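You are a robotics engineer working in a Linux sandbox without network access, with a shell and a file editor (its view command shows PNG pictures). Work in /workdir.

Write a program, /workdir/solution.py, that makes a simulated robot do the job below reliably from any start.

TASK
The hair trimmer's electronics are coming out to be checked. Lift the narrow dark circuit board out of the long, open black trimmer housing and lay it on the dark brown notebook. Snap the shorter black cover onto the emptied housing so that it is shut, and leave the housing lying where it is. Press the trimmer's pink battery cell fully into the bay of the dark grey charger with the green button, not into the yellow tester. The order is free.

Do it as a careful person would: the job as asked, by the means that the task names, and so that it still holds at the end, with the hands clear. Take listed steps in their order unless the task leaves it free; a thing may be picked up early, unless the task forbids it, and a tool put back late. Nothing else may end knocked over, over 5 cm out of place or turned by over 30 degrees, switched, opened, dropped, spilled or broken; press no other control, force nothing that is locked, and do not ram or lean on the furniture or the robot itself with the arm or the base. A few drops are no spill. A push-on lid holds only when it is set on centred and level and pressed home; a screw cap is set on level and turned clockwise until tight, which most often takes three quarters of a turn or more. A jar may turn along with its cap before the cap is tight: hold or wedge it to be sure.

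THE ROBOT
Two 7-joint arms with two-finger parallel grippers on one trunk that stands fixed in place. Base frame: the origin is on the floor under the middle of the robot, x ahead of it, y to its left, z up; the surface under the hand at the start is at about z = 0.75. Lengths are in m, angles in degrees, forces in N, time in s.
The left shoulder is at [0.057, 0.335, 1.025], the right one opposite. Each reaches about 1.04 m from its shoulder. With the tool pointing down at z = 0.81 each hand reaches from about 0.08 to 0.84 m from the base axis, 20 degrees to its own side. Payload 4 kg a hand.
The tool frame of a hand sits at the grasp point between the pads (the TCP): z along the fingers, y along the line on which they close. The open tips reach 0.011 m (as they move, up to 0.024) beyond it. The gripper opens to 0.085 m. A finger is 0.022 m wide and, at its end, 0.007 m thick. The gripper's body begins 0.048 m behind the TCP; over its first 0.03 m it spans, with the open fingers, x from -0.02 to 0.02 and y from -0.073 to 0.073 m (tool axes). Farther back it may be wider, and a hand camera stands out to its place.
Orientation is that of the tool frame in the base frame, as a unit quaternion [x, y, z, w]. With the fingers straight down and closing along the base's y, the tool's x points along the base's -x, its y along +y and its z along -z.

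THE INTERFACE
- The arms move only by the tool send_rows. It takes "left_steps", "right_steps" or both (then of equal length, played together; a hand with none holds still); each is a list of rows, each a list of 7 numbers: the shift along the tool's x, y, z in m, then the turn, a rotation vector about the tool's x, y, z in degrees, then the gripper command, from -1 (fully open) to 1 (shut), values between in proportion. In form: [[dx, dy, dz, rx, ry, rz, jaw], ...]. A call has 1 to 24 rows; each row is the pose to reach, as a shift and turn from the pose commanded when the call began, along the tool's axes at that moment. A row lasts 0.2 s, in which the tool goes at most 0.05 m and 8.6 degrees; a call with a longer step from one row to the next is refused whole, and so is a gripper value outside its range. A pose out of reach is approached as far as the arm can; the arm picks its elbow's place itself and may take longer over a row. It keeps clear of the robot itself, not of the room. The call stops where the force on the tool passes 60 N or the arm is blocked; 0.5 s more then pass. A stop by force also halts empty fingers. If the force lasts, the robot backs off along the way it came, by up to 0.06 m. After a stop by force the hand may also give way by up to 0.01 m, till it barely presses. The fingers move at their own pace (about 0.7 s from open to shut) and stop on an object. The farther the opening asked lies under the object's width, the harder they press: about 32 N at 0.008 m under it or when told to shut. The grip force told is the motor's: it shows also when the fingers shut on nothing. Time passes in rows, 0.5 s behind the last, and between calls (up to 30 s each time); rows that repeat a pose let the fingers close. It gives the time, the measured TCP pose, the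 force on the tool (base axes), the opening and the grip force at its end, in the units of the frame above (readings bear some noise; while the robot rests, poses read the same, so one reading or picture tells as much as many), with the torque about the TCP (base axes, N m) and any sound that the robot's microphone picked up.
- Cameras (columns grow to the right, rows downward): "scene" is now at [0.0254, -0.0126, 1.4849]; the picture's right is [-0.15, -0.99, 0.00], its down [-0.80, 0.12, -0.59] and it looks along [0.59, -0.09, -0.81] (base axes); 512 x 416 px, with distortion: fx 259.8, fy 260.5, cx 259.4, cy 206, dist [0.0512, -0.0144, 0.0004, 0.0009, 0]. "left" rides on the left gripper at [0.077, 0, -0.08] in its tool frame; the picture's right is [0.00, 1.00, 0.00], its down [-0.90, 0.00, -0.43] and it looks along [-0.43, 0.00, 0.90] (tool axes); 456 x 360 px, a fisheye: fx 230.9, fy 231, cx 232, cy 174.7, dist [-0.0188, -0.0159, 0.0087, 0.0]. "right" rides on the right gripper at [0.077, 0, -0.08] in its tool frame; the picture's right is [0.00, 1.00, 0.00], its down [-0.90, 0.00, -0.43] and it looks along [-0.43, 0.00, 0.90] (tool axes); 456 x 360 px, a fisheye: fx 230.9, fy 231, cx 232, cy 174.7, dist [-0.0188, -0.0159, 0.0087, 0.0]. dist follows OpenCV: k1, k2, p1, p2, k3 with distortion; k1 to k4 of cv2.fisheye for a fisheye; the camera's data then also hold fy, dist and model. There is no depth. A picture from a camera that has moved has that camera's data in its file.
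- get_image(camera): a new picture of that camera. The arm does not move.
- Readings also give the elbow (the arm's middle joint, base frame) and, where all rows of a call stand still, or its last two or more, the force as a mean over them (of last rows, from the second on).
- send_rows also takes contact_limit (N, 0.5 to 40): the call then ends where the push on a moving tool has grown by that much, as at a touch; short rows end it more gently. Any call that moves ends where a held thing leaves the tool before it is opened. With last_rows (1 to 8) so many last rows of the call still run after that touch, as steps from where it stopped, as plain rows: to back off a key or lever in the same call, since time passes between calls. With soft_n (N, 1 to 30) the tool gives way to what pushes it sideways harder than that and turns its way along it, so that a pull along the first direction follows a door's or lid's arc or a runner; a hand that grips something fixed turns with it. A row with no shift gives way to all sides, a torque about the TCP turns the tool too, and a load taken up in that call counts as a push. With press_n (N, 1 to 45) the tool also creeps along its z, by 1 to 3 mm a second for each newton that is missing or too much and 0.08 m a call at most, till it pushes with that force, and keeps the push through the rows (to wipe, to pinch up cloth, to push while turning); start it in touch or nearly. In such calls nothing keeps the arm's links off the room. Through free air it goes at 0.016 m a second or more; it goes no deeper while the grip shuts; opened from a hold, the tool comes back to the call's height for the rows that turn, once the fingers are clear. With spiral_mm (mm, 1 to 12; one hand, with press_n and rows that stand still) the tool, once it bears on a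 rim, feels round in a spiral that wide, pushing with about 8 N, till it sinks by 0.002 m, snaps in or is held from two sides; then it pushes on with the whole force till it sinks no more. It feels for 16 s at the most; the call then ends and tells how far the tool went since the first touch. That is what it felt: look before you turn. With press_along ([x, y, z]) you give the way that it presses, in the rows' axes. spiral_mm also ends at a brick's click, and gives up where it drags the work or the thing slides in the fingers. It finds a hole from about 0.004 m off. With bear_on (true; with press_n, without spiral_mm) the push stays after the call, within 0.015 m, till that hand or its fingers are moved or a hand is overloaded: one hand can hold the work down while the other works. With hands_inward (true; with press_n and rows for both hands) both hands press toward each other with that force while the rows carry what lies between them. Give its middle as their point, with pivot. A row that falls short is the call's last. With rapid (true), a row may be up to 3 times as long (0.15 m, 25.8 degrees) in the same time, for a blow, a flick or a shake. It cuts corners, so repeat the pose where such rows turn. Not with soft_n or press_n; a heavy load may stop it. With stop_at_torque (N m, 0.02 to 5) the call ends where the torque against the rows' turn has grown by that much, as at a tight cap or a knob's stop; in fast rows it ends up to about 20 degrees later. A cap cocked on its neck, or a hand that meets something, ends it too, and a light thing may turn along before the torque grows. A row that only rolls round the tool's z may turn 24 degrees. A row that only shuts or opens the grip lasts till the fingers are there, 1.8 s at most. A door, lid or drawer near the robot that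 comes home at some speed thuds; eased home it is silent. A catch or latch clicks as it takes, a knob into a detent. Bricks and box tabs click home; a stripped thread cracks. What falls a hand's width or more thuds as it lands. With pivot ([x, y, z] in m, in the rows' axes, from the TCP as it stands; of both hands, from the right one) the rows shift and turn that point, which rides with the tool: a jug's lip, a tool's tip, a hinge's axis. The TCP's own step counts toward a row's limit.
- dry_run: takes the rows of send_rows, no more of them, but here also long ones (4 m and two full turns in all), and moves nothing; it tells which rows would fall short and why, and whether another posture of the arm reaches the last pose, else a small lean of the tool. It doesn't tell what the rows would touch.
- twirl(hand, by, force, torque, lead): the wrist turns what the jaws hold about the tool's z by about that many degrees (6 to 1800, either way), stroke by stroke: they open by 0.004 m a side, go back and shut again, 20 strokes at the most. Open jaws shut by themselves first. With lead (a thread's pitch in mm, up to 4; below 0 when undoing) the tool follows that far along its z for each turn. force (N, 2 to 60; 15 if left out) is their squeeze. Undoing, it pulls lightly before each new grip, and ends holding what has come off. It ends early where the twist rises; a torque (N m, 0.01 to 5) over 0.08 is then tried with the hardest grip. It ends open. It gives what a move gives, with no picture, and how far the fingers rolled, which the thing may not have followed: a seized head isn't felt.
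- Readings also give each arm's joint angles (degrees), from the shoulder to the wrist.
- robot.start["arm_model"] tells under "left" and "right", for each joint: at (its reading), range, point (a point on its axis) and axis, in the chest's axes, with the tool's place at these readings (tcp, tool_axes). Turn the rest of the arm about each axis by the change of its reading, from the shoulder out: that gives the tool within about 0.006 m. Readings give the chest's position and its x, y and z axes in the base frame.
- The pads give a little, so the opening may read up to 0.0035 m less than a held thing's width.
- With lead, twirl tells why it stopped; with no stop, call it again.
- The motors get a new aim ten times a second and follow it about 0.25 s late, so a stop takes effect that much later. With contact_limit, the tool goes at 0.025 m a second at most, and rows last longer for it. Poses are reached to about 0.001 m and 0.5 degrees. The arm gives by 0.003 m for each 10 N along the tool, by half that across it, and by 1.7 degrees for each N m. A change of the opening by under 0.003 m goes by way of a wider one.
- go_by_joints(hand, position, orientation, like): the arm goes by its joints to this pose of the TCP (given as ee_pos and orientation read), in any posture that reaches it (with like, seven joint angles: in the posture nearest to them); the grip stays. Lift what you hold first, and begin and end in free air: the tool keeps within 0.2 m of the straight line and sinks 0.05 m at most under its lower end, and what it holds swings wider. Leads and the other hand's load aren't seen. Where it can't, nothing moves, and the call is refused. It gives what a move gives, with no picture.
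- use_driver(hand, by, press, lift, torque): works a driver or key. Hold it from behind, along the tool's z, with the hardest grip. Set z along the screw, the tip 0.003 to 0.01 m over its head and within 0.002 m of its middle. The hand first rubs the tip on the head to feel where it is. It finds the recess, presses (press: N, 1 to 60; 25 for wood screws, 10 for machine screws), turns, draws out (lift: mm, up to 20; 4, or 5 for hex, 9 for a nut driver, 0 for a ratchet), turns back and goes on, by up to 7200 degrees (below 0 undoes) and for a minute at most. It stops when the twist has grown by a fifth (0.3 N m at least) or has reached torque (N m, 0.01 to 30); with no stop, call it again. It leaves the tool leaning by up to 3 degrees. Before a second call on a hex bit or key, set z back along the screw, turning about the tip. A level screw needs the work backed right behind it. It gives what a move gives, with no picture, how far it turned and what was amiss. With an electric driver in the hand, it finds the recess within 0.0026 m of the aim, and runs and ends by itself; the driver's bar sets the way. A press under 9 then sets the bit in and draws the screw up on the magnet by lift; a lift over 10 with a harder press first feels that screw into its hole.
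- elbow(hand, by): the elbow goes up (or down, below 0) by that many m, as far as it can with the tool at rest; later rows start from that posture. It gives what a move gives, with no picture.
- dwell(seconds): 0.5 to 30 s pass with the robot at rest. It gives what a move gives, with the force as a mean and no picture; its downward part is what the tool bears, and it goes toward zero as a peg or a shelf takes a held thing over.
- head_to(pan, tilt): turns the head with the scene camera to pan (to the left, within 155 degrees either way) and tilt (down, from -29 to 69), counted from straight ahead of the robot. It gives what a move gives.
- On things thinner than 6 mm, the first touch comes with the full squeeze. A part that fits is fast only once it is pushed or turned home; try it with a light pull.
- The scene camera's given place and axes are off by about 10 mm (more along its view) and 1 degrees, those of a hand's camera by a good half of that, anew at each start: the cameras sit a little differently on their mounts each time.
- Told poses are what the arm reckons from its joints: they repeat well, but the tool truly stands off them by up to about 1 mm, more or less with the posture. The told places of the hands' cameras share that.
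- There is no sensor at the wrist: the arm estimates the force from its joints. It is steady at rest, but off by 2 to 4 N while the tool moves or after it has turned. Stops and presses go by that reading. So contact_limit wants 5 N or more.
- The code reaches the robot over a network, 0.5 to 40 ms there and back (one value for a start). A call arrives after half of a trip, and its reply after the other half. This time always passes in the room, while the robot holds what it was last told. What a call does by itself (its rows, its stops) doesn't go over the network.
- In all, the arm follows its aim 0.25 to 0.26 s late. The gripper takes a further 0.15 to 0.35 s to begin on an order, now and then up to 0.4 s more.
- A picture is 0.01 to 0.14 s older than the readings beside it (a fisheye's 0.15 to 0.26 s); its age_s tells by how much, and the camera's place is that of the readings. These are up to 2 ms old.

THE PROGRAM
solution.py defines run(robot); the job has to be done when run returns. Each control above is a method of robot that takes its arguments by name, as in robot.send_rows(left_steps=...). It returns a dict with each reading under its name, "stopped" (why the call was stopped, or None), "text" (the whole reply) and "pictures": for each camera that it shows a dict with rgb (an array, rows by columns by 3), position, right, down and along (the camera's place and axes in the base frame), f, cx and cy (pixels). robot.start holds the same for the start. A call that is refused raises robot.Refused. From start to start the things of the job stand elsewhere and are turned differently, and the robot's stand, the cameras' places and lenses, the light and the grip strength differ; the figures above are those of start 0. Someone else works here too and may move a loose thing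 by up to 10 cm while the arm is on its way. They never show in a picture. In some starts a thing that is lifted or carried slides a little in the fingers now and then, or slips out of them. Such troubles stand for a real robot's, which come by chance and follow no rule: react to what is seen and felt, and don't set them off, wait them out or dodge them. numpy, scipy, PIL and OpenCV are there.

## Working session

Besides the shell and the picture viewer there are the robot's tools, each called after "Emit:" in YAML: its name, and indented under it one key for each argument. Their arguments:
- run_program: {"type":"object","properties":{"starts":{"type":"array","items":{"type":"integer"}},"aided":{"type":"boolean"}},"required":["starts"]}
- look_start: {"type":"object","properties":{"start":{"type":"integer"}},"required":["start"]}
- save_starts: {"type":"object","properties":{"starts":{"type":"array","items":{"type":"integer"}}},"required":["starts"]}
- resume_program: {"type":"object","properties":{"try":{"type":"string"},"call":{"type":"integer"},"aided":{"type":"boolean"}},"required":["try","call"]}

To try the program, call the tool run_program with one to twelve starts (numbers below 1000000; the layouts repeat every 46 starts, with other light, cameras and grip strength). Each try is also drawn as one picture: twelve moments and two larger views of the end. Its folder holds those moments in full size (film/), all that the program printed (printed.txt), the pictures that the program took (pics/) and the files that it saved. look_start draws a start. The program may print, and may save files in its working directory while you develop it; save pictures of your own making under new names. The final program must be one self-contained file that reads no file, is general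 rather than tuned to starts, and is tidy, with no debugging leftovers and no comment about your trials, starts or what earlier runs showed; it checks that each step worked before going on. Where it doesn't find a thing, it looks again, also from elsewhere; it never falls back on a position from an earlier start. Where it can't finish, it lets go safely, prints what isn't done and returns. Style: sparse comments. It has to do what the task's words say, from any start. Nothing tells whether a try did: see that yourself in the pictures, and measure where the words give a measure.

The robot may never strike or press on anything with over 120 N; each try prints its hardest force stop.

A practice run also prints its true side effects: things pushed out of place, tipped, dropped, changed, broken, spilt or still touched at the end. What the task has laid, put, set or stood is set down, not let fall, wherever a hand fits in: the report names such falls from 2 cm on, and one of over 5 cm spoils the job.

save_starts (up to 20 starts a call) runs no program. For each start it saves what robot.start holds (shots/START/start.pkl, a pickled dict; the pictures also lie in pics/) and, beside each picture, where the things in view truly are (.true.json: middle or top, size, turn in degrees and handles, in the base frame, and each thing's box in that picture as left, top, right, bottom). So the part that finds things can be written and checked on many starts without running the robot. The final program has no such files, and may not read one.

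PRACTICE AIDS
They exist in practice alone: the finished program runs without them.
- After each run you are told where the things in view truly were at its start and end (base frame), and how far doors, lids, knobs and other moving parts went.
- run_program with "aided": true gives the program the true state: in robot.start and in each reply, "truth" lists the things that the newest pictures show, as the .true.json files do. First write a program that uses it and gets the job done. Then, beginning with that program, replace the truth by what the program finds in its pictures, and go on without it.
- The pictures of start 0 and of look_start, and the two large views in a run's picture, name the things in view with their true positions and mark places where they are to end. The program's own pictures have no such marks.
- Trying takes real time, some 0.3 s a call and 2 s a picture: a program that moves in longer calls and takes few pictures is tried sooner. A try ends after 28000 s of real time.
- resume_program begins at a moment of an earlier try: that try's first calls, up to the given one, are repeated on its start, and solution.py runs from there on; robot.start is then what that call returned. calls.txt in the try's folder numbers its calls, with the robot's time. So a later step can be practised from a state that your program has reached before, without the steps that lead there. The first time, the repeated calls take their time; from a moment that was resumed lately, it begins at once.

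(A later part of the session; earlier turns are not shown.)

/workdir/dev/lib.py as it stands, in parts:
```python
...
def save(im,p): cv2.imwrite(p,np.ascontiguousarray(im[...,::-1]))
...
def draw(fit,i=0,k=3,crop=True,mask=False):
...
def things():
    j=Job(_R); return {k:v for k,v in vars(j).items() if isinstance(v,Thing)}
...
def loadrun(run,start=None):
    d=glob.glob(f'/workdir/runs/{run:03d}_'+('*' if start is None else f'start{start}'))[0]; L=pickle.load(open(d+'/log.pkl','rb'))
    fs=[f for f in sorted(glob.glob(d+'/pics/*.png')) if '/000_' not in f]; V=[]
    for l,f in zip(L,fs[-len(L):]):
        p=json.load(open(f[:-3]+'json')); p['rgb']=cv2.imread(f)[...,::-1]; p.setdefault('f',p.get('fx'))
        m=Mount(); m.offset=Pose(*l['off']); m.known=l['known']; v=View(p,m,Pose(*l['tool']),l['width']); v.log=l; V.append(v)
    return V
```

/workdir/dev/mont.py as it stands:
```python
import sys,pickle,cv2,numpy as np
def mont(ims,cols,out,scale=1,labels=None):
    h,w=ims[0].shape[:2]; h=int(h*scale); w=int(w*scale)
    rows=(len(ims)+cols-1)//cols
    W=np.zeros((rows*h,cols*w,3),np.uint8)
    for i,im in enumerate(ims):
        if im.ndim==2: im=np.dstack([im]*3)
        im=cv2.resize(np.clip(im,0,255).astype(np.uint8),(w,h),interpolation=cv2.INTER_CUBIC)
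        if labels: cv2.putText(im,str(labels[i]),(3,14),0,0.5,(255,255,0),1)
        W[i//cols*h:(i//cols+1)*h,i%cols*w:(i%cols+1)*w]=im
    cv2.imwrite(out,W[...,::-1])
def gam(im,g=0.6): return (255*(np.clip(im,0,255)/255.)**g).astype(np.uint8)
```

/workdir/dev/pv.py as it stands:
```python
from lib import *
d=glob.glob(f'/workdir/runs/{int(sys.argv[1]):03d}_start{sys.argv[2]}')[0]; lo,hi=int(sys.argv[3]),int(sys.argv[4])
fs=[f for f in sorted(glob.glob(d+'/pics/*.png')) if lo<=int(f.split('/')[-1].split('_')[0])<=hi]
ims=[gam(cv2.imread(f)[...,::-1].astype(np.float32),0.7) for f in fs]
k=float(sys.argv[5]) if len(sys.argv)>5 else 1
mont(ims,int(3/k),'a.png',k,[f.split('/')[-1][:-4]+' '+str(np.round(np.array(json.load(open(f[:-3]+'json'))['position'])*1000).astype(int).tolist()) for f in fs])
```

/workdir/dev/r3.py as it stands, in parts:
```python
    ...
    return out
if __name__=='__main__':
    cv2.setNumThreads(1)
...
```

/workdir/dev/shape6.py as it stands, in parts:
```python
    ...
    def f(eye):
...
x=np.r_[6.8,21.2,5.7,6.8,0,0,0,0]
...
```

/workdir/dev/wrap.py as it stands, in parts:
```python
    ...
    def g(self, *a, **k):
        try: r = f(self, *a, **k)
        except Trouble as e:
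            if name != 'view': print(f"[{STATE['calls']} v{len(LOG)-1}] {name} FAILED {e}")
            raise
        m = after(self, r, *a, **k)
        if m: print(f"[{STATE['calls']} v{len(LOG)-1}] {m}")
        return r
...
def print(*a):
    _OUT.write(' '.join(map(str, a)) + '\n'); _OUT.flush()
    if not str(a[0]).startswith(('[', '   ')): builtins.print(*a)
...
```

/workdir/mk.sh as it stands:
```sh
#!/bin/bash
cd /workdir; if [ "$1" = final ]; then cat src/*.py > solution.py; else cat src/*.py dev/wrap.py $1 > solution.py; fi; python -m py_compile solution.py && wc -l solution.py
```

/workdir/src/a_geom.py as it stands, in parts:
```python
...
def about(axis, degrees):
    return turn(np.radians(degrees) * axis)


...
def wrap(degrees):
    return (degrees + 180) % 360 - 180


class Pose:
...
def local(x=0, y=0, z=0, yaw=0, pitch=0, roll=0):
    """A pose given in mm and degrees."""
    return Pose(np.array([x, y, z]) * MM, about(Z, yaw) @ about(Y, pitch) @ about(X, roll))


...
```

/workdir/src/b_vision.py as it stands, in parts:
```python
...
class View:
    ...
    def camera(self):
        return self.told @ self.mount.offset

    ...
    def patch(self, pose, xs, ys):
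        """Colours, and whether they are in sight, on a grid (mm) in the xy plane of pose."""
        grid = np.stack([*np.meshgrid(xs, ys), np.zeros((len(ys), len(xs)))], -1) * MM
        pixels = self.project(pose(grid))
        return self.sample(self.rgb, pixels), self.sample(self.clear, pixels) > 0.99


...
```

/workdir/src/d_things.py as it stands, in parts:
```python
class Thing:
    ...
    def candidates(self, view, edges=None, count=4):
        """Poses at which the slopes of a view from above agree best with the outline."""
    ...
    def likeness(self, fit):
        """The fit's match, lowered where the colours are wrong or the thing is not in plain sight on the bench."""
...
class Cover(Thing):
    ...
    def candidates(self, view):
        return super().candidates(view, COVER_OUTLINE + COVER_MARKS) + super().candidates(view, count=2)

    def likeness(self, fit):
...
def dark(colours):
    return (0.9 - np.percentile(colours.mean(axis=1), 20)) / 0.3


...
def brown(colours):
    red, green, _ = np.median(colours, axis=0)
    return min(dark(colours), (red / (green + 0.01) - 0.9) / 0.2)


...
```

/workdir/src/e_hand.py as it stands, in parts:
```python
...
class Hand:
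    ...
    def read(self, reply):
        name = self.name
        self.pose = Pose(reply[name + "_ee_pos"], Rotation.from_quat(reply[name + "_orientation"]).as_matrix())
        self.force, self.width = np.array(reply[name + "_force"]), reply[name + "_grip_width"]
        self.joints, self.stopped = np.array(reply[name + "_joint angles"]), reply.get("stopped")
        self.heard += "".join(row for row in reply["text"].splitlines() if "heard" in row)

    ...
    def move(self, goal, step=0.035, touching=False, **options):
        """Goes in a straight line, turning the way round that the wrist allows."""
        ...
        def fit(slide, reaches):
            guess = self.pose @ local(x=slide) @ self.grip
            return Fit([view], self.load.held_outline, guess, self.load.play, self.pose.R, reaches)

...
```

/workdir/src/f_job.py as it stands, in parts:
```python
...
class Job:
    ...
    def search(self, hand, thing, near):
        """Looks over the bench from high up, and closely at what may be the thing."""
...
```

```bash
cd /workdir && sed -n 72,94p runs/050_start1025/calls.txt | tr '\n' ';'; echo; python - <<'E'
import json,glob
for n in ('091','097','112'):
    d=json.load(open(f'runs/050_start1025/pics/{n}_left.json')); print(n,{k:v for k,v in d.items() if k in('time_s','time','position','age_s')})
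E
cat > dev/x8.py <<'E'
def _run(robot):
    def show(r):
        t = robot.get_image(camera='scene').get('truth') or []
        t += robot.get_image(camera='left').get('truth') or []
        print(r['time'], r['left_ee_pos'], r['left_orientation'], r['left_grip_width'], r.get('stopped'), [(x.get('centre', x.get('top')), x.get('yaw'), x.get('tilt')) for x in t if x['name'] in ('battery cell',)][:1])
    show(robot.start)
    for i in range(12):
        show(robot.dwell(seconds=0.5))
E
./mk.sh dev/x8.py
```

```text
72 125.3 s send_rows;73 125.3 s get_image;74 126.5 s send_rows;75 127.4 s send_rows;76 130.7 s send_rows;77 131.4 s send_rows;78 131.4 s get_image;79 132.7 s send_rows;80 134.4 s send_rows;81 135.9 s send_rows;82 137.4 s send_rows;83 138.5 s send_rows;84 142.2 s send_rows;85 143.1 s send_rows;86 144.4 s send_rows;87 148.9 s send_rows;88 151.2 s send_rows;89 151.9 s send_rows;90 151.9 s get_image;91 157.8 s send_rows;92 160.1 s send_rows;93 160.8 s send_rows;94 160.8 s get_image;
091 {'position': [0.4446, 0.2935, 0.8994], 'age_s': 0.248}
097 {'position': [0.4314, 0.3067, 0.8919], 'age_s': 0.231}
112 {'position': [0.6253, 0.3857, 0.9859], 'age_s': 0.217}
1239 solution.py
```

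Emit:
resume_program:
  try: "050_start1025"
  call: 85
  aided: true

```text
start 1025: the program ran to its end; ended at 156 s after 38 calls; force stops 0; side effects: cell pink on the floor; picture: runs/054_start1025/film.png
truly, at the start (base frame, m): circuit board middle [0.42, 0.072, 0.76], turned 90.0 degrees; dark notebook middle [0.395, -0.324, 0.755], turned -91.0 degrees; trimmer housing middle [0.42, 0.051, 0.757], turned 90.0 degrees; battery cell middle [0.38, 0.363, 0.757], turned -46.0 degrees; cell charger bay top [0.642, 0.421, 0.774], turned 56.0 degrees; cell charger plug middle [0.625, 0.527, 0.806], turned 0.0 degrees; cell charger cord middle [0.603, 0.432, 0.757]; cell charger middle [0.656, 0.412, 0.768], turned 56.0 degrees; contact cleaner nozzle middle [0.634, -0.316, 0.964], slid to -0.0 (shut 0.0, open 0.003); circuit board spring contact middle [0.417, 0.053, 0.759], slid to -0.0006 (shut -0.001, open 0.002); flux brush middle [0.568, -0.053, 0.754], turned -92.0 degrees; flux tin lid middle [0.634, -0.048, 0.768], turned 90.0 degrees; computer mouse middle [0.635, -0.15, 0.772], turned 174.0 degrees; flux tin middle [0.634, -0.048, 0.761], turned 90.0 degrees; stubby screwdriver middle [0.568, -0.21, 0.766], turned 95.0 degrees; trimmer cover middle [0.37, 0.201, 0.758], turned 90.0 degrees
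truly, at the end (base frame, m): circuit board middle [0.42, 0.072, 0.76], turned 90.0 degrees; dark notebook middle [0.395, -0.324, 0.755], turned -91.0 degrees; trimmer housing middle [0.42, 0.051, 0.757], turned 90.0 degrees; cell charger bay top [0.642, 0.421, 0.774], turned 56.0 degrees; charger button middle [0.649, 0.38, 0.775], slid to -0.0 (shut 0.0, open 0.001); cell charger middle [0.656, 0.412, 0.768], turned 56.0 degrees; cell charger cord middle [0.603, 0.432, 0.757]; cell charger plug middle [0.625, 0.527, 0.806], turned 0.0 degrees; microfibre cloth middle [0.857, 0.452, 0.753], its own corners [[0.968, 0.352, 0.753], [0.959, 0.557, 0.753], [0.753, 0.549, 0.753], [0.762, 0.344, 0.754]], 100% lying open; cell tester spring contact middle [0.739, 0.187, 0.772], slid to -0.0006 (shut -0.001, open 0.002); cell tester middle [0.725, 0.165, 0.764], turned -90.0 degrees; contact cleaner nozzle middle [0.634, -0.316, 0.964], slid to -0.0 (shut 0.0, open 0.003); notebook cover middle [0.395, -0.324, 0.761], turned to -0.0 degrees (shut 0.0, open 178.0); contact cleaner can middle [0.634, -0.308, 0.853], turned 90.0 degrees; trimmer cover middle [0.37, 0.201, 0.758], turned 90.0 degrees; trimmer power button middle [0.368, 0.172, 0.761], slid to -0.0 (shut 0.0, open 0.001)
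truly, parts that move: contact cleaner nozzle slides from 0 (shut) to 3 (open) mm: -0 at the start, -0 to -0 on the way, -0 at the end; circuit board spring contact slides from -1 (shut) to 2 (open) mm: -0.6 at the start, -0.6 to -0.6 on the way, -0.6 at the end; notebook cover turns from 0 (shut) to 178 (open) degrees: -0 at the start, -0 to -0 on the way, -0 at the end; trimmer power button slides from 0 (shut) to 1 (open) mm: -0 at the start, -0 to -0 on the way, -0 at the end; charger button slides from 0 (shut) to 1 (open) mm: -0 at the start, -0 to -0 on the way, -0 at the end; cell tester spring contact slides from -1 (shut) to 2 (open) mm: -0.6 at the start, -0.6 to -0.6 on the way, -0.6 at the end
143.1 [0.6329, 0.4197, 0.8272] [0.898, 0.439, 0.003, 0.003] 0.0 None [([0.264, 0.364, 0.012], -85.0, 172)]
144.2 [0.6329, 0.4197, 0.8272] [0.898, 0.439, 0.003, 0.003] 0.0 None [([0.269, 0.359, 0.007], -85.0, 156)]
145.2 [0.6329, 0.4197, 0.8272] [0.898, 0.439, 0.003, 0.003] 0.0 None [([0.269, 0.359, 0.007], -85.0, 156)]
146.2 [0.6329, 0.4197, 0.8272] [0.898, 0.439, 0.003, 0.003] 0.0 None [([0.269, 0.359, 0.007], -85.0, 156)]
147.3 [0.6329, 0.4197, 0.8272] [0.898, 0.439, 0.003, 0.003] 0.0 None [([0.269, 0.359, 0.007], -85.0, 156)]
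148.3 [0.6329, 0.4197, 0.8272] [0.898, 0.439, 0.003, 0.003] 0.0 None [([0.269, 0.359, 0.007], -85.0, 156)]
149.4 [0.6329, 0.4197, 0.8272] [0.898, 0.439, 0.003, 0.003] 0.0 None [([0.269, 0.359, 0.007], -85.0, 156)]
150.4 [0.6329, 0.4197, 0.8272] [0.898, 0.439, 0.003, 0.003] 0.0 None [([0.269, 0.359, 0.007], -85.0, 156)]
151.5 [0.633, 0.4197, 0.8272] [0.898, 0.439, 0.003, 0.003] 0.0 None [([0.269, 0.359, 0.007], -85.0, 156)]
152.5 [0.6329, 0.4197, 0.8272] [0.898, 0.439, 0.003, 0.003] 0.0 None [([0.269, 0.359, 0.007], -85.0, 156)]
153.5 [0.6329, 0.4197, 0.8272] [0.898, 0.439, 0.003, 0.003] 0.0 None [([0.269, 0.359, 0.007], -85.0, 156)]
154.6 [0.6329, 0.4197, 0.8272] [0.898, 0.439, 0.003, 0.003] 0.0 None [([0.269, 0.359, 0.007], -85.0, 156)]
155.6 [0.633, 0.4197, 0.8272] [0.898, 0.439, 0.003, 0.003] 0.0 None [([0.269, 0.359, 0.007], -85.0, 156)]
```

```bash
cd /workdir && cat > dev/x8.py <<'E'
def _run(robot):
    def show(r):
        t = robot.get_image(camera='left').get('truth') or []
        t += robot.get_image(camera='scene').get('truth') or []
        print(r['time'], r['left_ee_pos'], r['left_grip_width'], r.get('stopped'), [(x.get('centre', x.get('top')), x.get('yaw'), x.get('tilt')) for x in t if x['name'] in ('battery cell',)][:1])
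    show(robot.start)
    h = Hand(robot, 'left'); h.opening = 0.0
    s = h.pose; g = Pose([0.6329, 0.4197, 0.8272], Rotation.from_quat([0.898, 0.439, 0.003, 0.003]).as_matrix())
    spin = wrap(g.yaw - s.yaw); print(s.yaw, g.yaw)
    class R:
        def __getattr__(s, k): return getattr(robot, k)
        def send_rows(s, **k):
            r = robot.send_rows(**k); show(r); return r
    h.robot = R()
    for t in np.arange(1, 9) / 8:
        h.move(Pose(s.p + t * (g.p - s.p), about(Z, t * spin) @ s.R), 0.02)
        if h.width < 0.005: break
    for i in range(3): show(robot.dwell(seconds=0.5))
E
./mk.sh dev/x8.py
```

```text
1249 solution.py
```

Emit:
resume_program:
  try: "050_start1025"
  call: 83
  aided: true

```text
start 1025: the program ran to its end; ended at 150 s after 32 calls; force stops 0; side effects: cell pink on the floor; picture: runs/055_start1025/film.png
truly, at the start (base frame, m): circuit board middle [0.42, 0.072, 0.76], turned 90.0 degrees; dark notebook middle [0.395, -0.324, 0.755], turned -91.0 degrees; trimmer housing middle [0.42, 0.051, 0.757], turned 90.0 degrees; battery cell middle [0.38, 0.363, 0.757], turned -46.0 degrees; cell charger bay top [0.642, 0.421, 0.774], turned 56.0 degrees; cell charger plug middle [0.625, 0.527, 0.806], turned 0.0 degrees; cell charger cord middle [0.603, 0.432, 0.757]; cell charger middle [0.656, 0.412, 0.768], turned 56.0 degrees; contact cleaner nozzle middle [0.634, -0.316, 0.964], slid to -0.0 (shut 0.0, open 0.003); circuit board spring contact middle [0.417, 0.053, 0.759], slid to -0.0006 (shut -0.001, open 0.002); flux brush middle [0.568, -0.053, 0.754], turned -92.0 degrees; flux tin lid middle [0.634, -0.048, 0.768], turned 90.0 degrees; computer mouse middle [0.635, -0.15, 0.772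], turned 174.0 degrees; flux tin middle [0.634, -0.048, 0.761], turned 90.0 degrees; stubby screwdriver middle [0.568, -0.21, 0.766], turned 95.0 degrees; trimmer cover middle [0.37, 0.201, 0.758], turned 90.0 degrees
truly, at the end (base frame, m): circuit board middle [0.42, 0.072, 0.76], turned 90.0 degrees; dark notebook middle [0.395, -0.324, 0.755], turned -91.0 degrees; trimmer housing middle [0.42, 0.051, 0.757], turned 90.0 degrees; cell charger bay top [0.642, 0.421, 0.774], turned 56.0 degrees; cell charger spring contact middle [0.629, 0.403, 0.78], slid to -0.0006 (shut -0.001, open 0.002); cell charger cord middle [0.603, 0.432, 0.757]; charger button middle [0.649, 0.38, 0.775], slid to -0.0 (shut 0.0, open 0.001); cell charger middle [0.656, 0.412, 0.768], turned 56.0 degrees; cell charger plug middle [0.625, 0.527, 0.806], turned 0.0 degrees; cell tester spring contact middle [0.739, 0.187, 0.772], slid to -0.0006 (shut -0.001, open 0.002); microfibre cloth middle [0.857, 0.452, 0.753], its own corners [[0.968, 0.352, 0.753], [0.959, 0.557, 0.753], [0.753, 0.549, 0.753], [0.762, 0.344, 0.754]], 100% lying open; cell tester middle [0.725, 0.165, 0.764], turned -90.0 degrees; contact cleaner nozzle middle [0.634, -0.316, 0.964], slid to -0.0 (shut 0.0, open 0.003); notebook cover middle [0.395, -0.324, 0.761], turned to -0.0 degrees (shut 0.0, open 178.0); trimmer cover middle [0.37, 0.201, 0.758], turned 90.0 degrees; trimmer power button middle [0.368, 0.172, 0.761], slid to -0.0 (shut 0.0, open 0.001)
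truly, parts that move: contact cleaner nozzle slides from 0 (shut) to 3 (open) mm: -0 at the start, -0 to -0 on the way, -0 at the end; circuit board spring contact slides from -1 (shut) to 2 (open) mm: -0.6 at the start, -0.6 to -0.6 on the way, -0.6 at the end; notebook cover turns from 0 (shut) to 178 (open) degrees: -0 at the start, -0 to -0 on the way, -0 at the end; trimmer power button slides from 0 (shut) to 1 (open) mm: -0 at the start, -0 to -0 on the way, -0 at the end; cell charger spring contact slides from -1 (shut) to 2 (open) mm: -0.6 at the start, -0.6 to -0.6 on the way, -0.6 at the end; charger button slides from 0 (shut) to 1 (open) mm: -0 at the start, -0 to -0 on the way, -0 at the end; cell tester spring contact slides from -1 (shut) to 2 (open) mm: -0.6 at the start, -0.6 to -0.6 on the way, -0.6 at the end
138.5 [0.3796, 0.3628, 0.8272] 0.014 None [([0.379, 0.363, 0.805], -47.0, 2)]
133.33191744658043 -127.89529809754114
139.7 [0.4117, 0.3698, 0.827] 0.014 None [([0.411, 0.37, 0.805], -34.0, 2)]
140.8 [0.4425, 0.3768, 0.8269] 0.014 None [([0.442, 0.377, 0.805], -22.0, 2)]
142.0 [0.4743, 0.3839, 0.8272] 0.014 None [([0.474, 0.384, 0.805], -10.0, 2)]
143.1 [0.5063, 0.3913, 0.8274] 0.014 None [([0.506, 0.391, 0.806], 3.0, 3)]
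144.3 [0.538, 0.3983, 0.8269] 0.014 None [([0.538, 0.398, 0.805], 15.0, 2)]
145.4 [0.5691, 0.406, 0.8272] 0.014 None [([0.569, 0.405, 0.806], 28.0, 3)]
146.9 [0.6016, 0.4122, 0.8279] 0.0 stopped in row 3 (left hand): the held thing left the tool; the commanded pose is now the measured one [([0.253, 0.472, 0.753], 81.0, 100)]
148.0 [0.6015, 0.4122, 0.828] 0.0 None [([-0.061, 0.498, 0.007], 54.0, 99)]
149.0 [0.6015, 0.4122, 0.8279] 0.0 None [([-0.172, 0.578, 0.007], 54.0, 65)]
150.1 [0.6015, 0.4122, 0.8279] 0.0 None [([-0.234, 0.622, 0.007], 54.0, 166)]
```

```bash
cd /workdir && for d in runs/0[2-5]*_start*; do if ! grep -q "_Dropper" $d/solution.py 2>/dev/null && [ -f $d/printed.txt ]; then n=$(grep -c slipped $d/printed.txt); if [ $n -gt 0 ]; then echo "${d#runs/} $(grep slipped $d/printed.txt | sed -E 's/.*the (.*) slipped.*/\1/' | tr '\n' ',') $(tail -1 $d/printed.txt | cut -c1-60)"; fi; fi; done; echo; for d in runs/0[2-5]*_start*; do if grep -q "_Dropper" $d/solution.py 2>/dev/null && grep -q "DROP cell" $d/log.txt; then echo "${d#runs/} $(grep -h 'DROP cell' $d/log.txt | cut -d' ' -f4,5) $(grep -m1 -A12 'DROP cell' $d/log.txt | grep -m1 'confirm cell' | cut -c10-120) | $(tail -1 $d/printed.txt | cut -c1-50)"; fi; done
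```

```text
023_start12 cell, Trying again: the cell slipped out of the fingers.
023_start13 board,board, Trying again: the board slipped out of the fingers.
023_start3 cover, Trying again: the cover slipped out of the fingers.
033_start138 board, Not done: the cell is not in the charger.
036_start255 cover, Not done: the cover is not on the housing.
036_start262 cell, Not done: the cell is not in the charger.
039_start1001 cover, All three steps are done.
041_start5 overturned charger, Not done: the cell is not in the charger; the cover is not o
045_start5 overturned charger, Not done: the cell is not in the charger; the cover is not o
046_start143 overturned charger, Not done: the cover is not on the housing.
046_start5 overturned charger, Not done: the cover is not on the housing.
047_start1014 board,cover, All three steps are done.
047_start1016 cover, All three steps are done.
047_start1017 board, Not done: the cell is not in the charger.
050_start1023 overturned charger,overturned charger, All three steps are done.
050_start1025 cell, Not done: the cell is not in the charger.
050_start1029 cover,cover,cover, Not done: the cover is not on the housing.

037_start264 52 mm  confirm cell True from (615.3 401.1 757.0) y-67.2 t0.0 -> (606.1 371.4 782.0) y107.7 t0.0 [0.95, 0.95, 0.95] | All three steps are done.
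037_start266 50 mm  confirm cell True from (570.4 319.5 757.0) y46.3 t0.0 -> (533.9 307.6 759.3) y75.0 t0.0 [1.0, 1.0, 0.95] | Not done: the cell is not in the charger.
037_start267 35 mm  confirm cell True from (632.7 381.9 757.0) y116.4 t0.0 -> (617.1 351.5 759.0) y96.7 t0.0 [1.0, 1.0, 0.95] | All three steps are done.
037_start268 80 mm confirm cell True from (545.3 242.7 757.0) y39.3 t0.0 -> (513.3 208.3 759.5) y59.3 t0.1 [1.0, 1.0, 0.95] | All three steps are done.
037_start270 72 mm  confirm cell False from (567.8 404.8 757.0) y27.1 t0.0 ->  [0.0, 0.0, 0.0] | Not done: the cover is not on the housing.
037_start272 137 mm  confirm cell True from (478.7 294.7 757.0) y-28.6 t0.0 -> (421.4 295.7 760.2) y167.5 t0.1 [1.0, 1.0, 0.95] | All three steps are done.
037_start273 26 mm confirm cell True from (603.9 212.0 757.0) y-75.0 t0.0 -> (592.0 167.3 782.0) y102.7 t0.0 [0.95, 0.95, 0.95] | All three steps are done.
037_start274 3 mm  confirm cell True from (552.7 317.5 757.0) y145.6 t0.0 -> (556.6 331.2 781.9) y98.8 t0.0 [0.95, 0.95, 0.95] | All three steps are done.
038_start262 51 mm  confirm cell True from (600.1 361.7 757.0) y2.0 t0.0 -> (582.1 312.0 759.5) y-1.3 t0.1 [1.0, 1.0, 0.95] | Not done: the cover is not on the housing.
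038_start266 3 mm  confirm cell True from (596.4 325.4 757.0) y32.2 t0.0 -> (641.6 392.1 759.6) y87.2 t0.1 [1.0, 1.0, 0.95] | Not done: the cell is not in the charger; the cove
038_start275 22 mm  confirm cell False from (588.7 367.9 757.0) y76.9 t0.0 ->  [0.0, 0.0, 0.0] | Not done: the cell is not in the charger; the cove
038_start276 200 mm  confirm cell True from (452.3 280.1 757.0) y-57.9 t0.0 -> (423.2 254.4 758.9) y101.7 t0.0 [1.0, 1.0, 0.95] | Not done: the cover is not on the housing.
038_start277 286 mm confirm cell True from (367.3 232.8 757.0) y-113.4 t0.0 -> (363.9 222.9 759.2) y65.4 t0.0 [1.0, 1.0, 0.95] | Not done: the cover is not on the housing.
038_start278 11 mm  confirm cell False from (601.7 340.2 757.0) y-99.3 t0.0 ->  [0.0, 0.0, 0.0] | Not done: the cover is not on the housing.
038_start279 358 mm  confirm cell True from (491.2 -32.1 757.0) y35.1 t0.0 -> (465.3 -81.0 760.4) y45.1 t0.1 [1.0, 1.0, 0.95] | Not done: the cover is not on the housing.
038_start280 16 mm  confirm cell True from (635.9 287.8 757.0) y-106.5 t0.0 -> (594.4 318.7 783.1) y77.1 t0.0 [0.95, 0.95, 0.95] | Not done: the cover is not on the housing.
```

```bash
cd /workdir && ls runs/050_start1029/pics/*.png | xargs -n1 basename | sed 's/.png//' | tr '\n' ' '; cd dev; python pv.py 50 1029 335 450 0.6
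```

```text
000_left 000_right 000_scene 007_left 012_left 015_left 022_left 028_left 033_left 038_left 045_left 050_left 053_left 058_left 063_left 068_left 073_left 081_left 088_left 094_left 104_left 107_left 130_left 136_left 141_left 146_left 150_left 156_left 161_left 168_left 199_left 203_left 210_right 213_right 219_right 224_right 229_right 233_right 239_right 243_right 248_right 254_right 261_right 266_right 275_right 282_right 285_right 292_left 297_left 304_left 309_left 316_left 322_left 328_left 341_left 347_left 353_left 360_left 365_left 379_left 384_left 390_left 397_left 402_left 409_left 412_left 416_left 419_left 425_left 429_left 432_left 435_left 439_left 442_left 445_left 449_left 455_left 461_left 465_left 468_left 471_left 475_left 478_left 481_left 485_left 489_left 494_left 497_left 500_left 503_left 506_left 509_left 514_left 
```

View /workdir/dev/a.png

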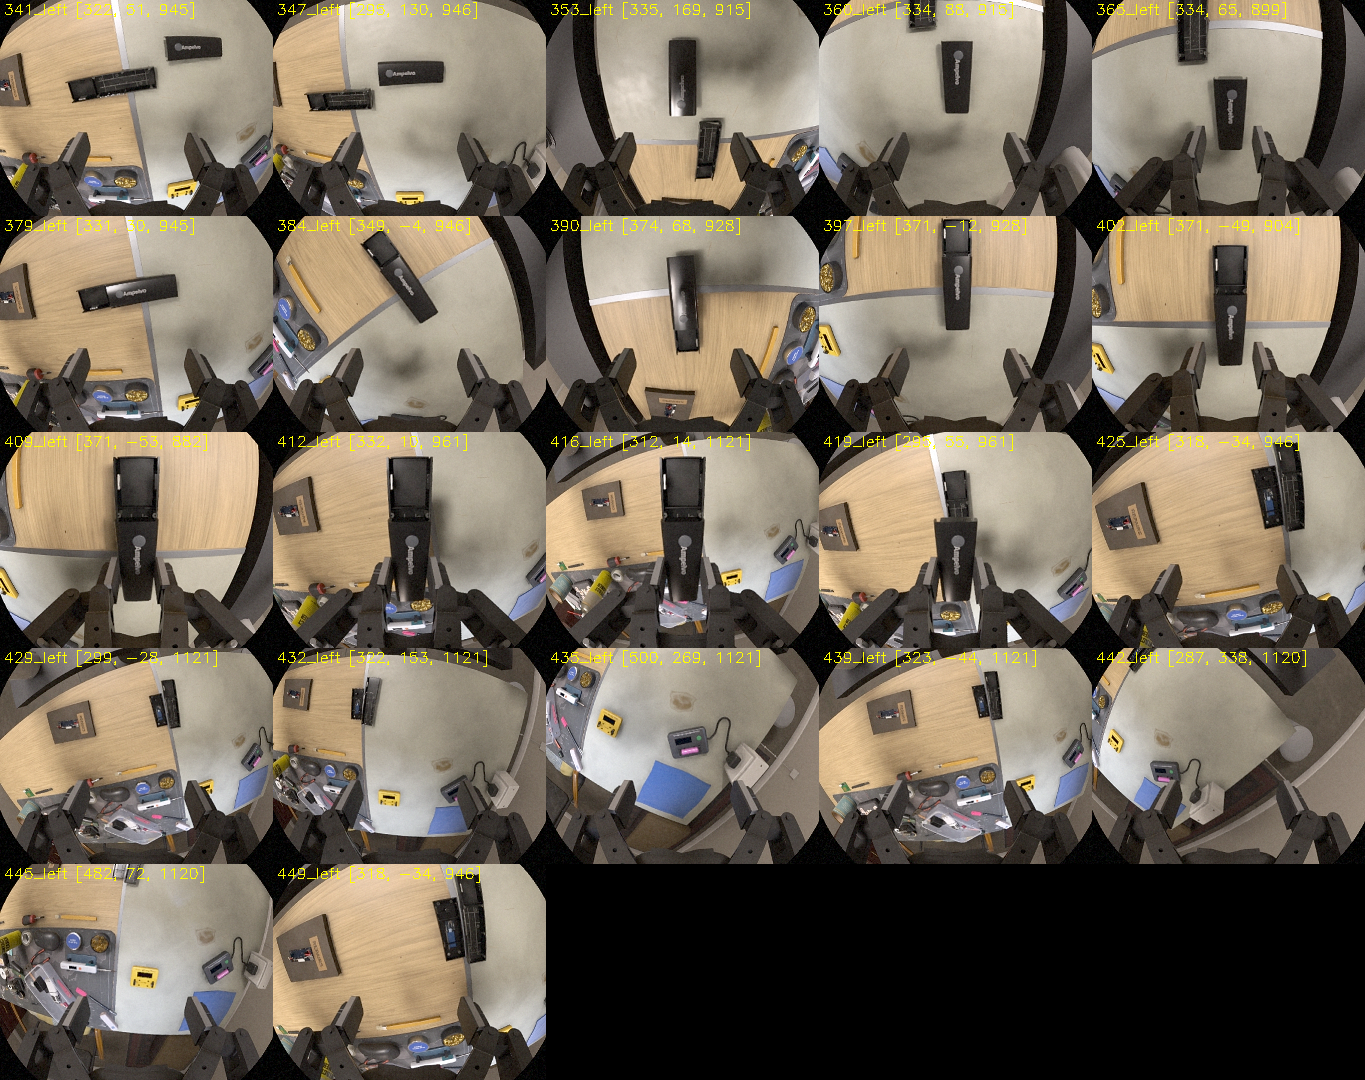

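```bash
cd /workdir/dev && cat > nb.py <<'E'
from lib import *
T=things(); nb=T['notebook']
V=loadrun(51,1018); ims=[]
for i in (30,38,46,55,56):
    v=V[i]; g=local(339,-198,750,107.3); f=nb.fit([v],g); grid=np.linspace(-1,1,11)
    mid=f.pose@local(z=5.5); ins=v.patch(mid,0.7*grid*53,0.6*grid*74)[0].reshape(-1,3)/v.brightness
    ar,s=v.patch(mid,grid*123,grid*144); bare=np.percentile(np.append(ar[s].mean(axis=1),0),75)/v.brightness
    print(i,'match %.2f'%f.match,'dark %.2f'%dark(ins),'brown %.2f'%brown(ins),np.median(ins,0).round(2),'bare %.2f'%bare,v.brightness,'like %.2f'%nb.likeness(f)); ims.append(draw(f,crop=False,k=1))
mont(ims,3,'a.png',1,['']*5)
E
python nb.py
```

```text
30 match 0.88 dark 1.95 brown 0.82 [0.41 0.38 0.32] bare 0.89 165.5 like 0.73
38 match 0.92 dark 2.01 brown 0.88 [0.4  0.36 0.3 ] bare 0.88 153.3 like 0.81
46 match 0.91 dark 2.00 brown 0.72 [0.42 0.39 0.33] bare 0.90 173.70001 like 0.65
55 match 0.91 dark 2.06 brown 0.81 [0.4  0.37 0.31] bare 0.88 156.3 like 0.73
56 match 0.83 dark 1.72 brown 0.74 [0.45 0.42 0.36] bare 0.88 165.29999 like 0.61
```

View /workdir/dev/a.png

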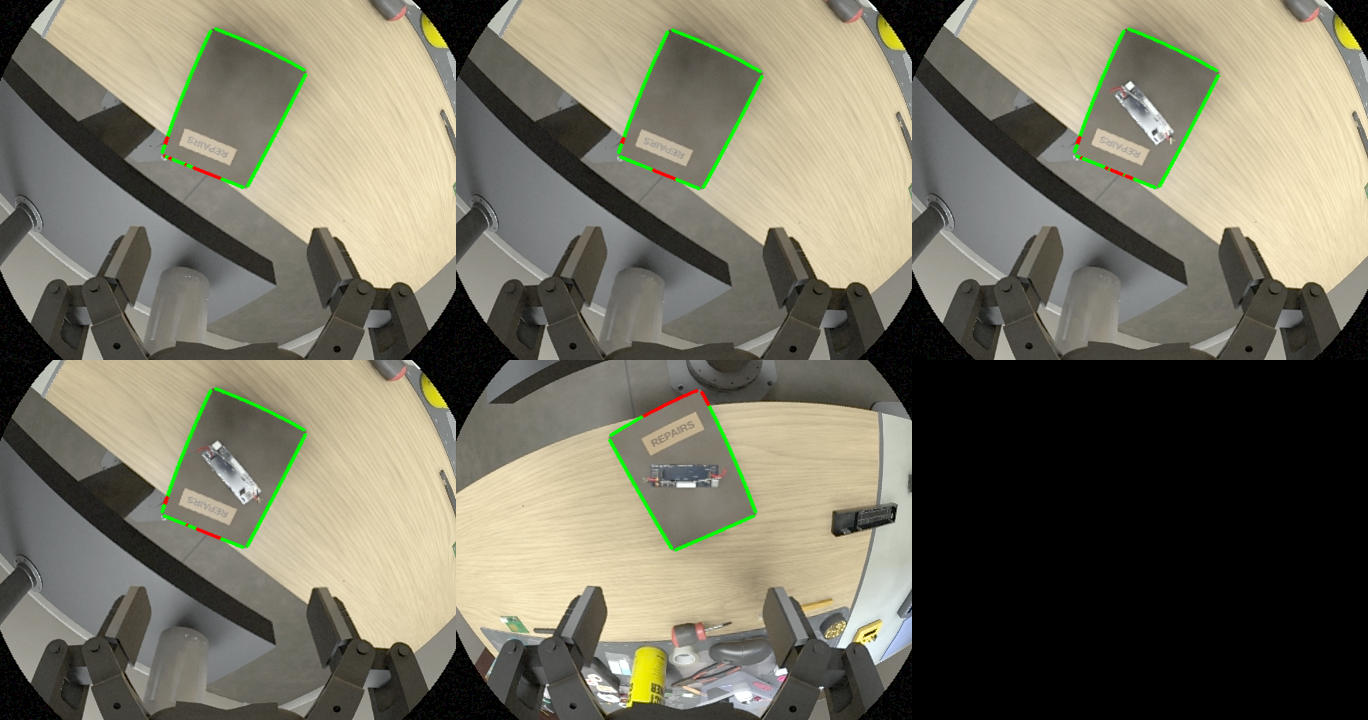

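```bash
cd /workdir/dev && cat > nb2.py <<'E'
from lib import *
import re,multiprocessing as mp
def one(d):
    run,start=int(d.split('/')[-2][:3]),int(d.split('start')[1].split('/')[0])
    L=open(d).read(); m=re.findall(r'confirm notebook True from .*? -> \(([-\d.]+) ([-\d.]+)',L)
    if not m: return []
    true=np.array(m[0],float)/1000; nb=things()['notebook']; out=[]
    try: V=loadrun(run,start)
    except Exception as e: return []
    R=[(i,v) for i,v in enumerate(V) if v.log['hand']=='right' and not v.log['load']]
    first=int(re.search(r'v(\d+)\] confirm notebook',L).group(1))
    for i,v in R:
        if not (v.camera.p[2]>1.08 and i<=first or i==first): continue
        for g in nb.candidates(v)[::2]:
            f=nb.fit([v],g); grid=np.linspace(-1,1,11); mid=f.pose@local(z=5.5)
            nb.colour=dark; l=nb.likeness(f)
            ins=np.median(v.patch(mid,0.7*grid*53,0.6*grid*74)[0].reshape(-1,3)/v.brightness,0)
            if l>0.45: out.append((run,start,i,round(v.camera.p[2],2),np.linalg.norm(f.pose.p[:2]-true)<0.03,round(l,2),round(ins[0]/(ins[1]+.01),2),round(ins[0]/(ins[2]+.01),2),round(ins.mean(),2),(f.pose.p[:2]*1000).round().tolist()))
    return out
if __name__=='__main__':
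    ds=[d for d in sorted(glob.glob('/workdir/runs/0[2-5]*_start*/log.txt')) if int(d.split('/')[-2][:3])>=22]
    R=sum(mp.Pool(4).map(one,ds),[]); pickle.dump(R,open('nb2.pkl','wb'))
    T=[r for r in R if r[4]]; F=[r for r in R if not r[4]]
    print(len(T),len(F)); print('true rg',sorted(r[6] for r in T)[:12],'rb',sorted(r[7] for r in T)[:12]); print('true like',sorted((r[5],r[3]) for r in T)[:20])
    for r in sorted(F,key=lambda r:-r[5])[:25]: print(r)
E
nproc; time python nb2.py 2>&1 | sed 's/np.float64//g; s/np.float32//g; s/np.False_/F/g'
```

```text
2
112 164
true rg [(1.06), (1.08), (1.09), (1.09), (1.09), (1.1), (1.1), (1.11), (1.11), (1.11), (1.11), (1.12)] rb [(1.26), (1.31), (1.31), (1.32), (1.32), (1.32), (1.32), (1.33), (1.33), (1.34), (1.35), (1.35)]
true like [((0.73), (1.12)), ((0.75), (1.12)), ((0.82), (1.01)), ((0.82), (1.12)), ((0.83), (1.0)), ((0.84), (1.0)), ((0.86), (0.99)), ((0.86), (1.0)), ((0.88), (1.0)), ((0.92), (1.01)), ((0.95), (1.0)), ((0.96), (1.0)), ((0.97), (1.12)), ((0.98), (0.99)), ((0.98), (1.0)), ((0.98), (1.0)), ((0.98), (1.0)), ((0.98), (1.0)), ((0.99), (1.0)), ((0.99), (1.0))]
(36, 260, 29, (1.0), F, (0.98), (1.02), (1.26), (0.39), [670.0, -22.0])
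(37, 266, 60, (1.01), F, (0.87), (0.75), (0.69), (0.48), [624.0, -117.0])
(37, 272, 36, (1.01), F, (0.85), (0.98), (1.02), (0.46), [612.0, 18.0])
(39, 1002, 28, (1.11), F, (0.85), (0.96), (1.1), (0.41), [597.0, -71.0])
(47, 1011, 30, (1.0), F, (0.85), (0.96), (1.06), (0.51), [625.0, -29.0])
(39, 1007, 28, (1.11), F, (0.83), (1.01), (1.18), (0.45), [604.0, -73.0])
(33, 142, 28, (1.0), F, (0.81), (0.98), (1.04), (0.46), [677.0, -30.0])
(39, 1004, 27, (1.11), F, (0.8), (1.03), (1.16), (0.41), [595.0, -73.0])
(47, 1016, 33, (0.99), F, (0.79), (0.97), (0.99), (0.45), [674.0, -32.0])
(28, 20, 29, (1.0), F, (0.77), (0.97), (1.05), (0.42), [610.0, -30.0])
(39, 1004, 28, (0.99), F, (0.77), (0.98), (1.02), (0.38), [610.0, -78.0])
(28, 22, 32, (1.12), F, (0.76), (1.01), (1.04), (0.72), [680.0, -812.0])
(33, 139, 28, (1.12), F, (0.75), (1.0), (1.12), (0.43), [599.0, -70.0])
(33, 157, 30, (1.01), F, (0.74), (0.87), (0.86), (0.49), [623.0, 19.0])
(28, 22, 32, (1.12), F, (0.73), (1.07), (1.12), (0.61), [735.0, -653.0])
(36, 251, 27, (1.12), F, (0.73), (1.02), (1.27), (0.42), [598.0, -74.0])
(39, 1005, 51, (0.99), F, (0.72), (0.97), (1.09), (0.49), [626.0, 25.0])
(47, 1013, 28, (1.11), F, (0.72), (1.0), (1.15), (0.42), [599.0, -72.0])
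(23, 8, 31, (1.01), F, (0.71), (0.86), (0.85), (0.48), [624.0, 17.0])
(36, 254, 28, (1.0), F, (0.7), (0.99), (0.93), (0.6), [794.0, -30.0])
(23, 12, 38, (1.01), F, (0.69), (0.92), (0.98), (0.44), [616.0, -34.0])
(23, 8, 30, (1.12), F, (0.69), (0.93), (1.02), (0.4), [603.0, 2.0])
(36, 251, 28, (1.0), F, (0.69), (0.97), (1.13), (0.37), [624.0, -80.0])
(33, 145, 28, (1.12), F, (0.68), (1.28), (2.03), (0.82), [419.0, -74.0])
(33, 157, 29, (1.12), F, (0.68), (0.95), (0.98), (0.41), [601.0, 1.0])
real	1m39.575s
user	2m57.438s
sys	0m16.767s
```

```bash
cd /workdir/dev && cat > nb2.py <<'E'
from lib import *
import re,multiprocessing as mp
def one(d):
    run,start=int(d.split('/')[-2][:3]),int(d.split('start')[1].split('/')[0])
    L=open(d).read(); m=re.findall(r'confirm notebook True from .*? -> \(([-\d.]+) ([-\d.]+)',L)
    if not m: return []
    trues=np.array(m,float)/1000; nb=things()['notebook']; out=[]
    try: V=loadrun(run,start)
    except Exception as e: return []
    R=[(i,v) for i,v in enumerate(V) if v.log['hand']=='right' and not v.log['load']]
    cs=[int(x) for x in re.findall(r'v(\d+)\] confirm notebook',L)]
    for i,v in R:
        if not (v.camera.p[2]>1.08 and i<=cs[0] or i in cs): continue
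        for g in nb.candidates(v)[::2]:
            f=nb.fit([v],g); grid=np.linspace(-1,1,11); mid=f.pose@local(z=5.5)
            nb.colour=dark; l=nb.likeness(f)
            ins=v.patch(mid,0.7*grid*53,0.6*grid*74)[0].reshape(-1,3)/v.brightness
            if l>0.45: out.append((run,start,i,i>cs[0],np.linalg.norm(f.pose.p[:2]-trues,axis=1).min()<0.03,l,ins,(f.pose.p[:2]*1000).round().tolist()))
    return out
if __name__=='__main__':
    ds=[d for d in sorted(glob.glob('/workdir/runs/0[2-5]*_start*/log.txt')) if int(d.split('/')[-2][:3])>=22]
    R=sum(mp.Pool(2).map(one,ds),[]); pickle.dump(R,open('nb2.pkl','wb'))
E
OMP_NUM_THREADS=1 python nb2.py; cat > nb3.py <<'E'
from lib import *
R=pickle.load(open('nb2.pkl','rb'))
def spread(c):
    g=c.mean(1); return np.median(np.abs(np.log((g+.02)/(np.median(g)+.02))))
def new(c):
    red,green,_=np.median(c,0); grey=c.mean(1); sp=np.median(np.abs(grey/np.median(grey)-1))
    return min(dark(c),(red/(green+.01)-0.9)/0.14,(0.3-sp)/0.12)
for name,sel in (('true bare',[r for r in R if r[4] and not r[3]]),('true w/ board',[r for r in R if r[4] and r[3]]),('false',[r for r in R if not r[4]])):
    s=np.array([np.median(np.abs(r[6].mean(1)/np.median(r[6].mean(1))-1)) for r in sel]); print(name,len(sel),'spread',np.percentile(s,[0,2,10,50,90,98,100]).round(3))
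    for fn in (brown,new):
        l=np.sort([r[5]*np.clip(fn(r[6]),0,1) for r in sel]); print('  ',fn.__name__,(l[-10:] if name=='false' else l[:10]).round(2))
for r in sorted([r for r in R if not r[4]],key=lambda r:-r[5]*np.clip(new(r[6]),0,1))[:6]: print(r[:3],r[7],round(r[5],2),np.median(r[6],0).round(2),round(spread(r[6]),2))
E
python nb3.py
```

```text
true bare 112 spread [0.026 0.03  0.037 0.058 0.098 0.12  0.214]
   brown [0.73 0.73 0.75 0.82 0.82 0.83 0.84 0.86 0.86 0.92]
   new [0.6  0.73 0.75 0.82 0.82 0.83 0.86 0.86 0.88 0.92]
true w/ board 92 spread [0.038 0.049 0.06  0.085 0.137 0.181 0.239]
   brown [0.61 0.65 0.73 0.81 0.83 0.83 0.83 0.86 0.87 0.88]
   new [0.46 0.52 0.83 0.83 0.83 0.83 0.86 0.87 0.88 0.92]
false 296 spread [0.017 0.039 0.059 0.186 0.302 0.598 0.678]
   brown [0.62 0.62 0.63 0.64 0.64 0.64 0.64 0.65 0.67 0.68]
   new [0.64 0.64 0.65 0.66 0.67 0.67 0.67 0.68 0.75 0.77]
(39, 1004, 27) [595.0, -73.0] 0.8 [0.45 0.42 0.37] 0.15
(36, 260, 29) [670.0, -22.0] 0.98 [0.43 0.41 0.33] 0.2
(33, 145, 28) [419.0, -74.0] 0.68 [1.1  0.85 0.53] 0.05
(36, 260, 35) [671.0, -22.0] 0.98 [0.43 0.41 0.33] 0.21
(39, 1007, 28) [604.0, -73.0] 0.83 [0.48 0.47 0.4 ] 0.18
(36, 256, 36) [218.0, -800.0] 0.67 [0.32 0.27 0.22] 0.03
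```

```bash
cd /workdir/dev && cat > nb4.py <<'E'
from lib import *
import re
nb=things()['notebook']; ims=[]
for run,s in ((51,1018),(47,1008),(47,1011),(47,1013),(39,1003),(33,145)):
    L=open(glob.glob(f'/workdir/runs/{run:03d}_start{s}/log.txt')[0]).read(); V=loadrun(run,s)
    i,x,y,z,yaw=re.findall(r'v(\d+)\] confirm notebook True from .*? -> \(([-\d.]+) ([-\d.]+) ([-\d.]+)\) y([-\d.]+)',L)[-1]
    v=V[int(i)]; P=local(float(x),float(y),float(z)+11,float(yaw))
    im=v.patch(P,np.arange(-60,60,.5),np.arange(-80,80,.5))[0]
    if im[:60,80:160].mean()>im[-60:,80:160].mean(): im=im[::-1,::-1]
    g=im.mean(2); t=g[220:310,30:210]; m=t>(np.percentile(t,20)+np.percentile(t,90))/2
    xs=np.where(m.mean(0)>0.2)[0]; ys=np.where(m.mean(1)>0.3)[0]; print(xs[[0,-1]]/2-45,ys[[0,-1]]/2+30)
    ims.append(gam(np.ascontiguousarray(im),0.7))
save(np.hstack(ims),'a.png')
E
python nb4.py
```

```text
[-22.5  37.5] [34.5 74.5]
[-23.  37.] [33.5 74.5]
[-22.5  37.5] [33.5 74.5]
[-23.5  37. ] [34.  74.5]
[-23.   37.5] [34.5 74.5]
[-45.   2.] [30.  74.5]
```

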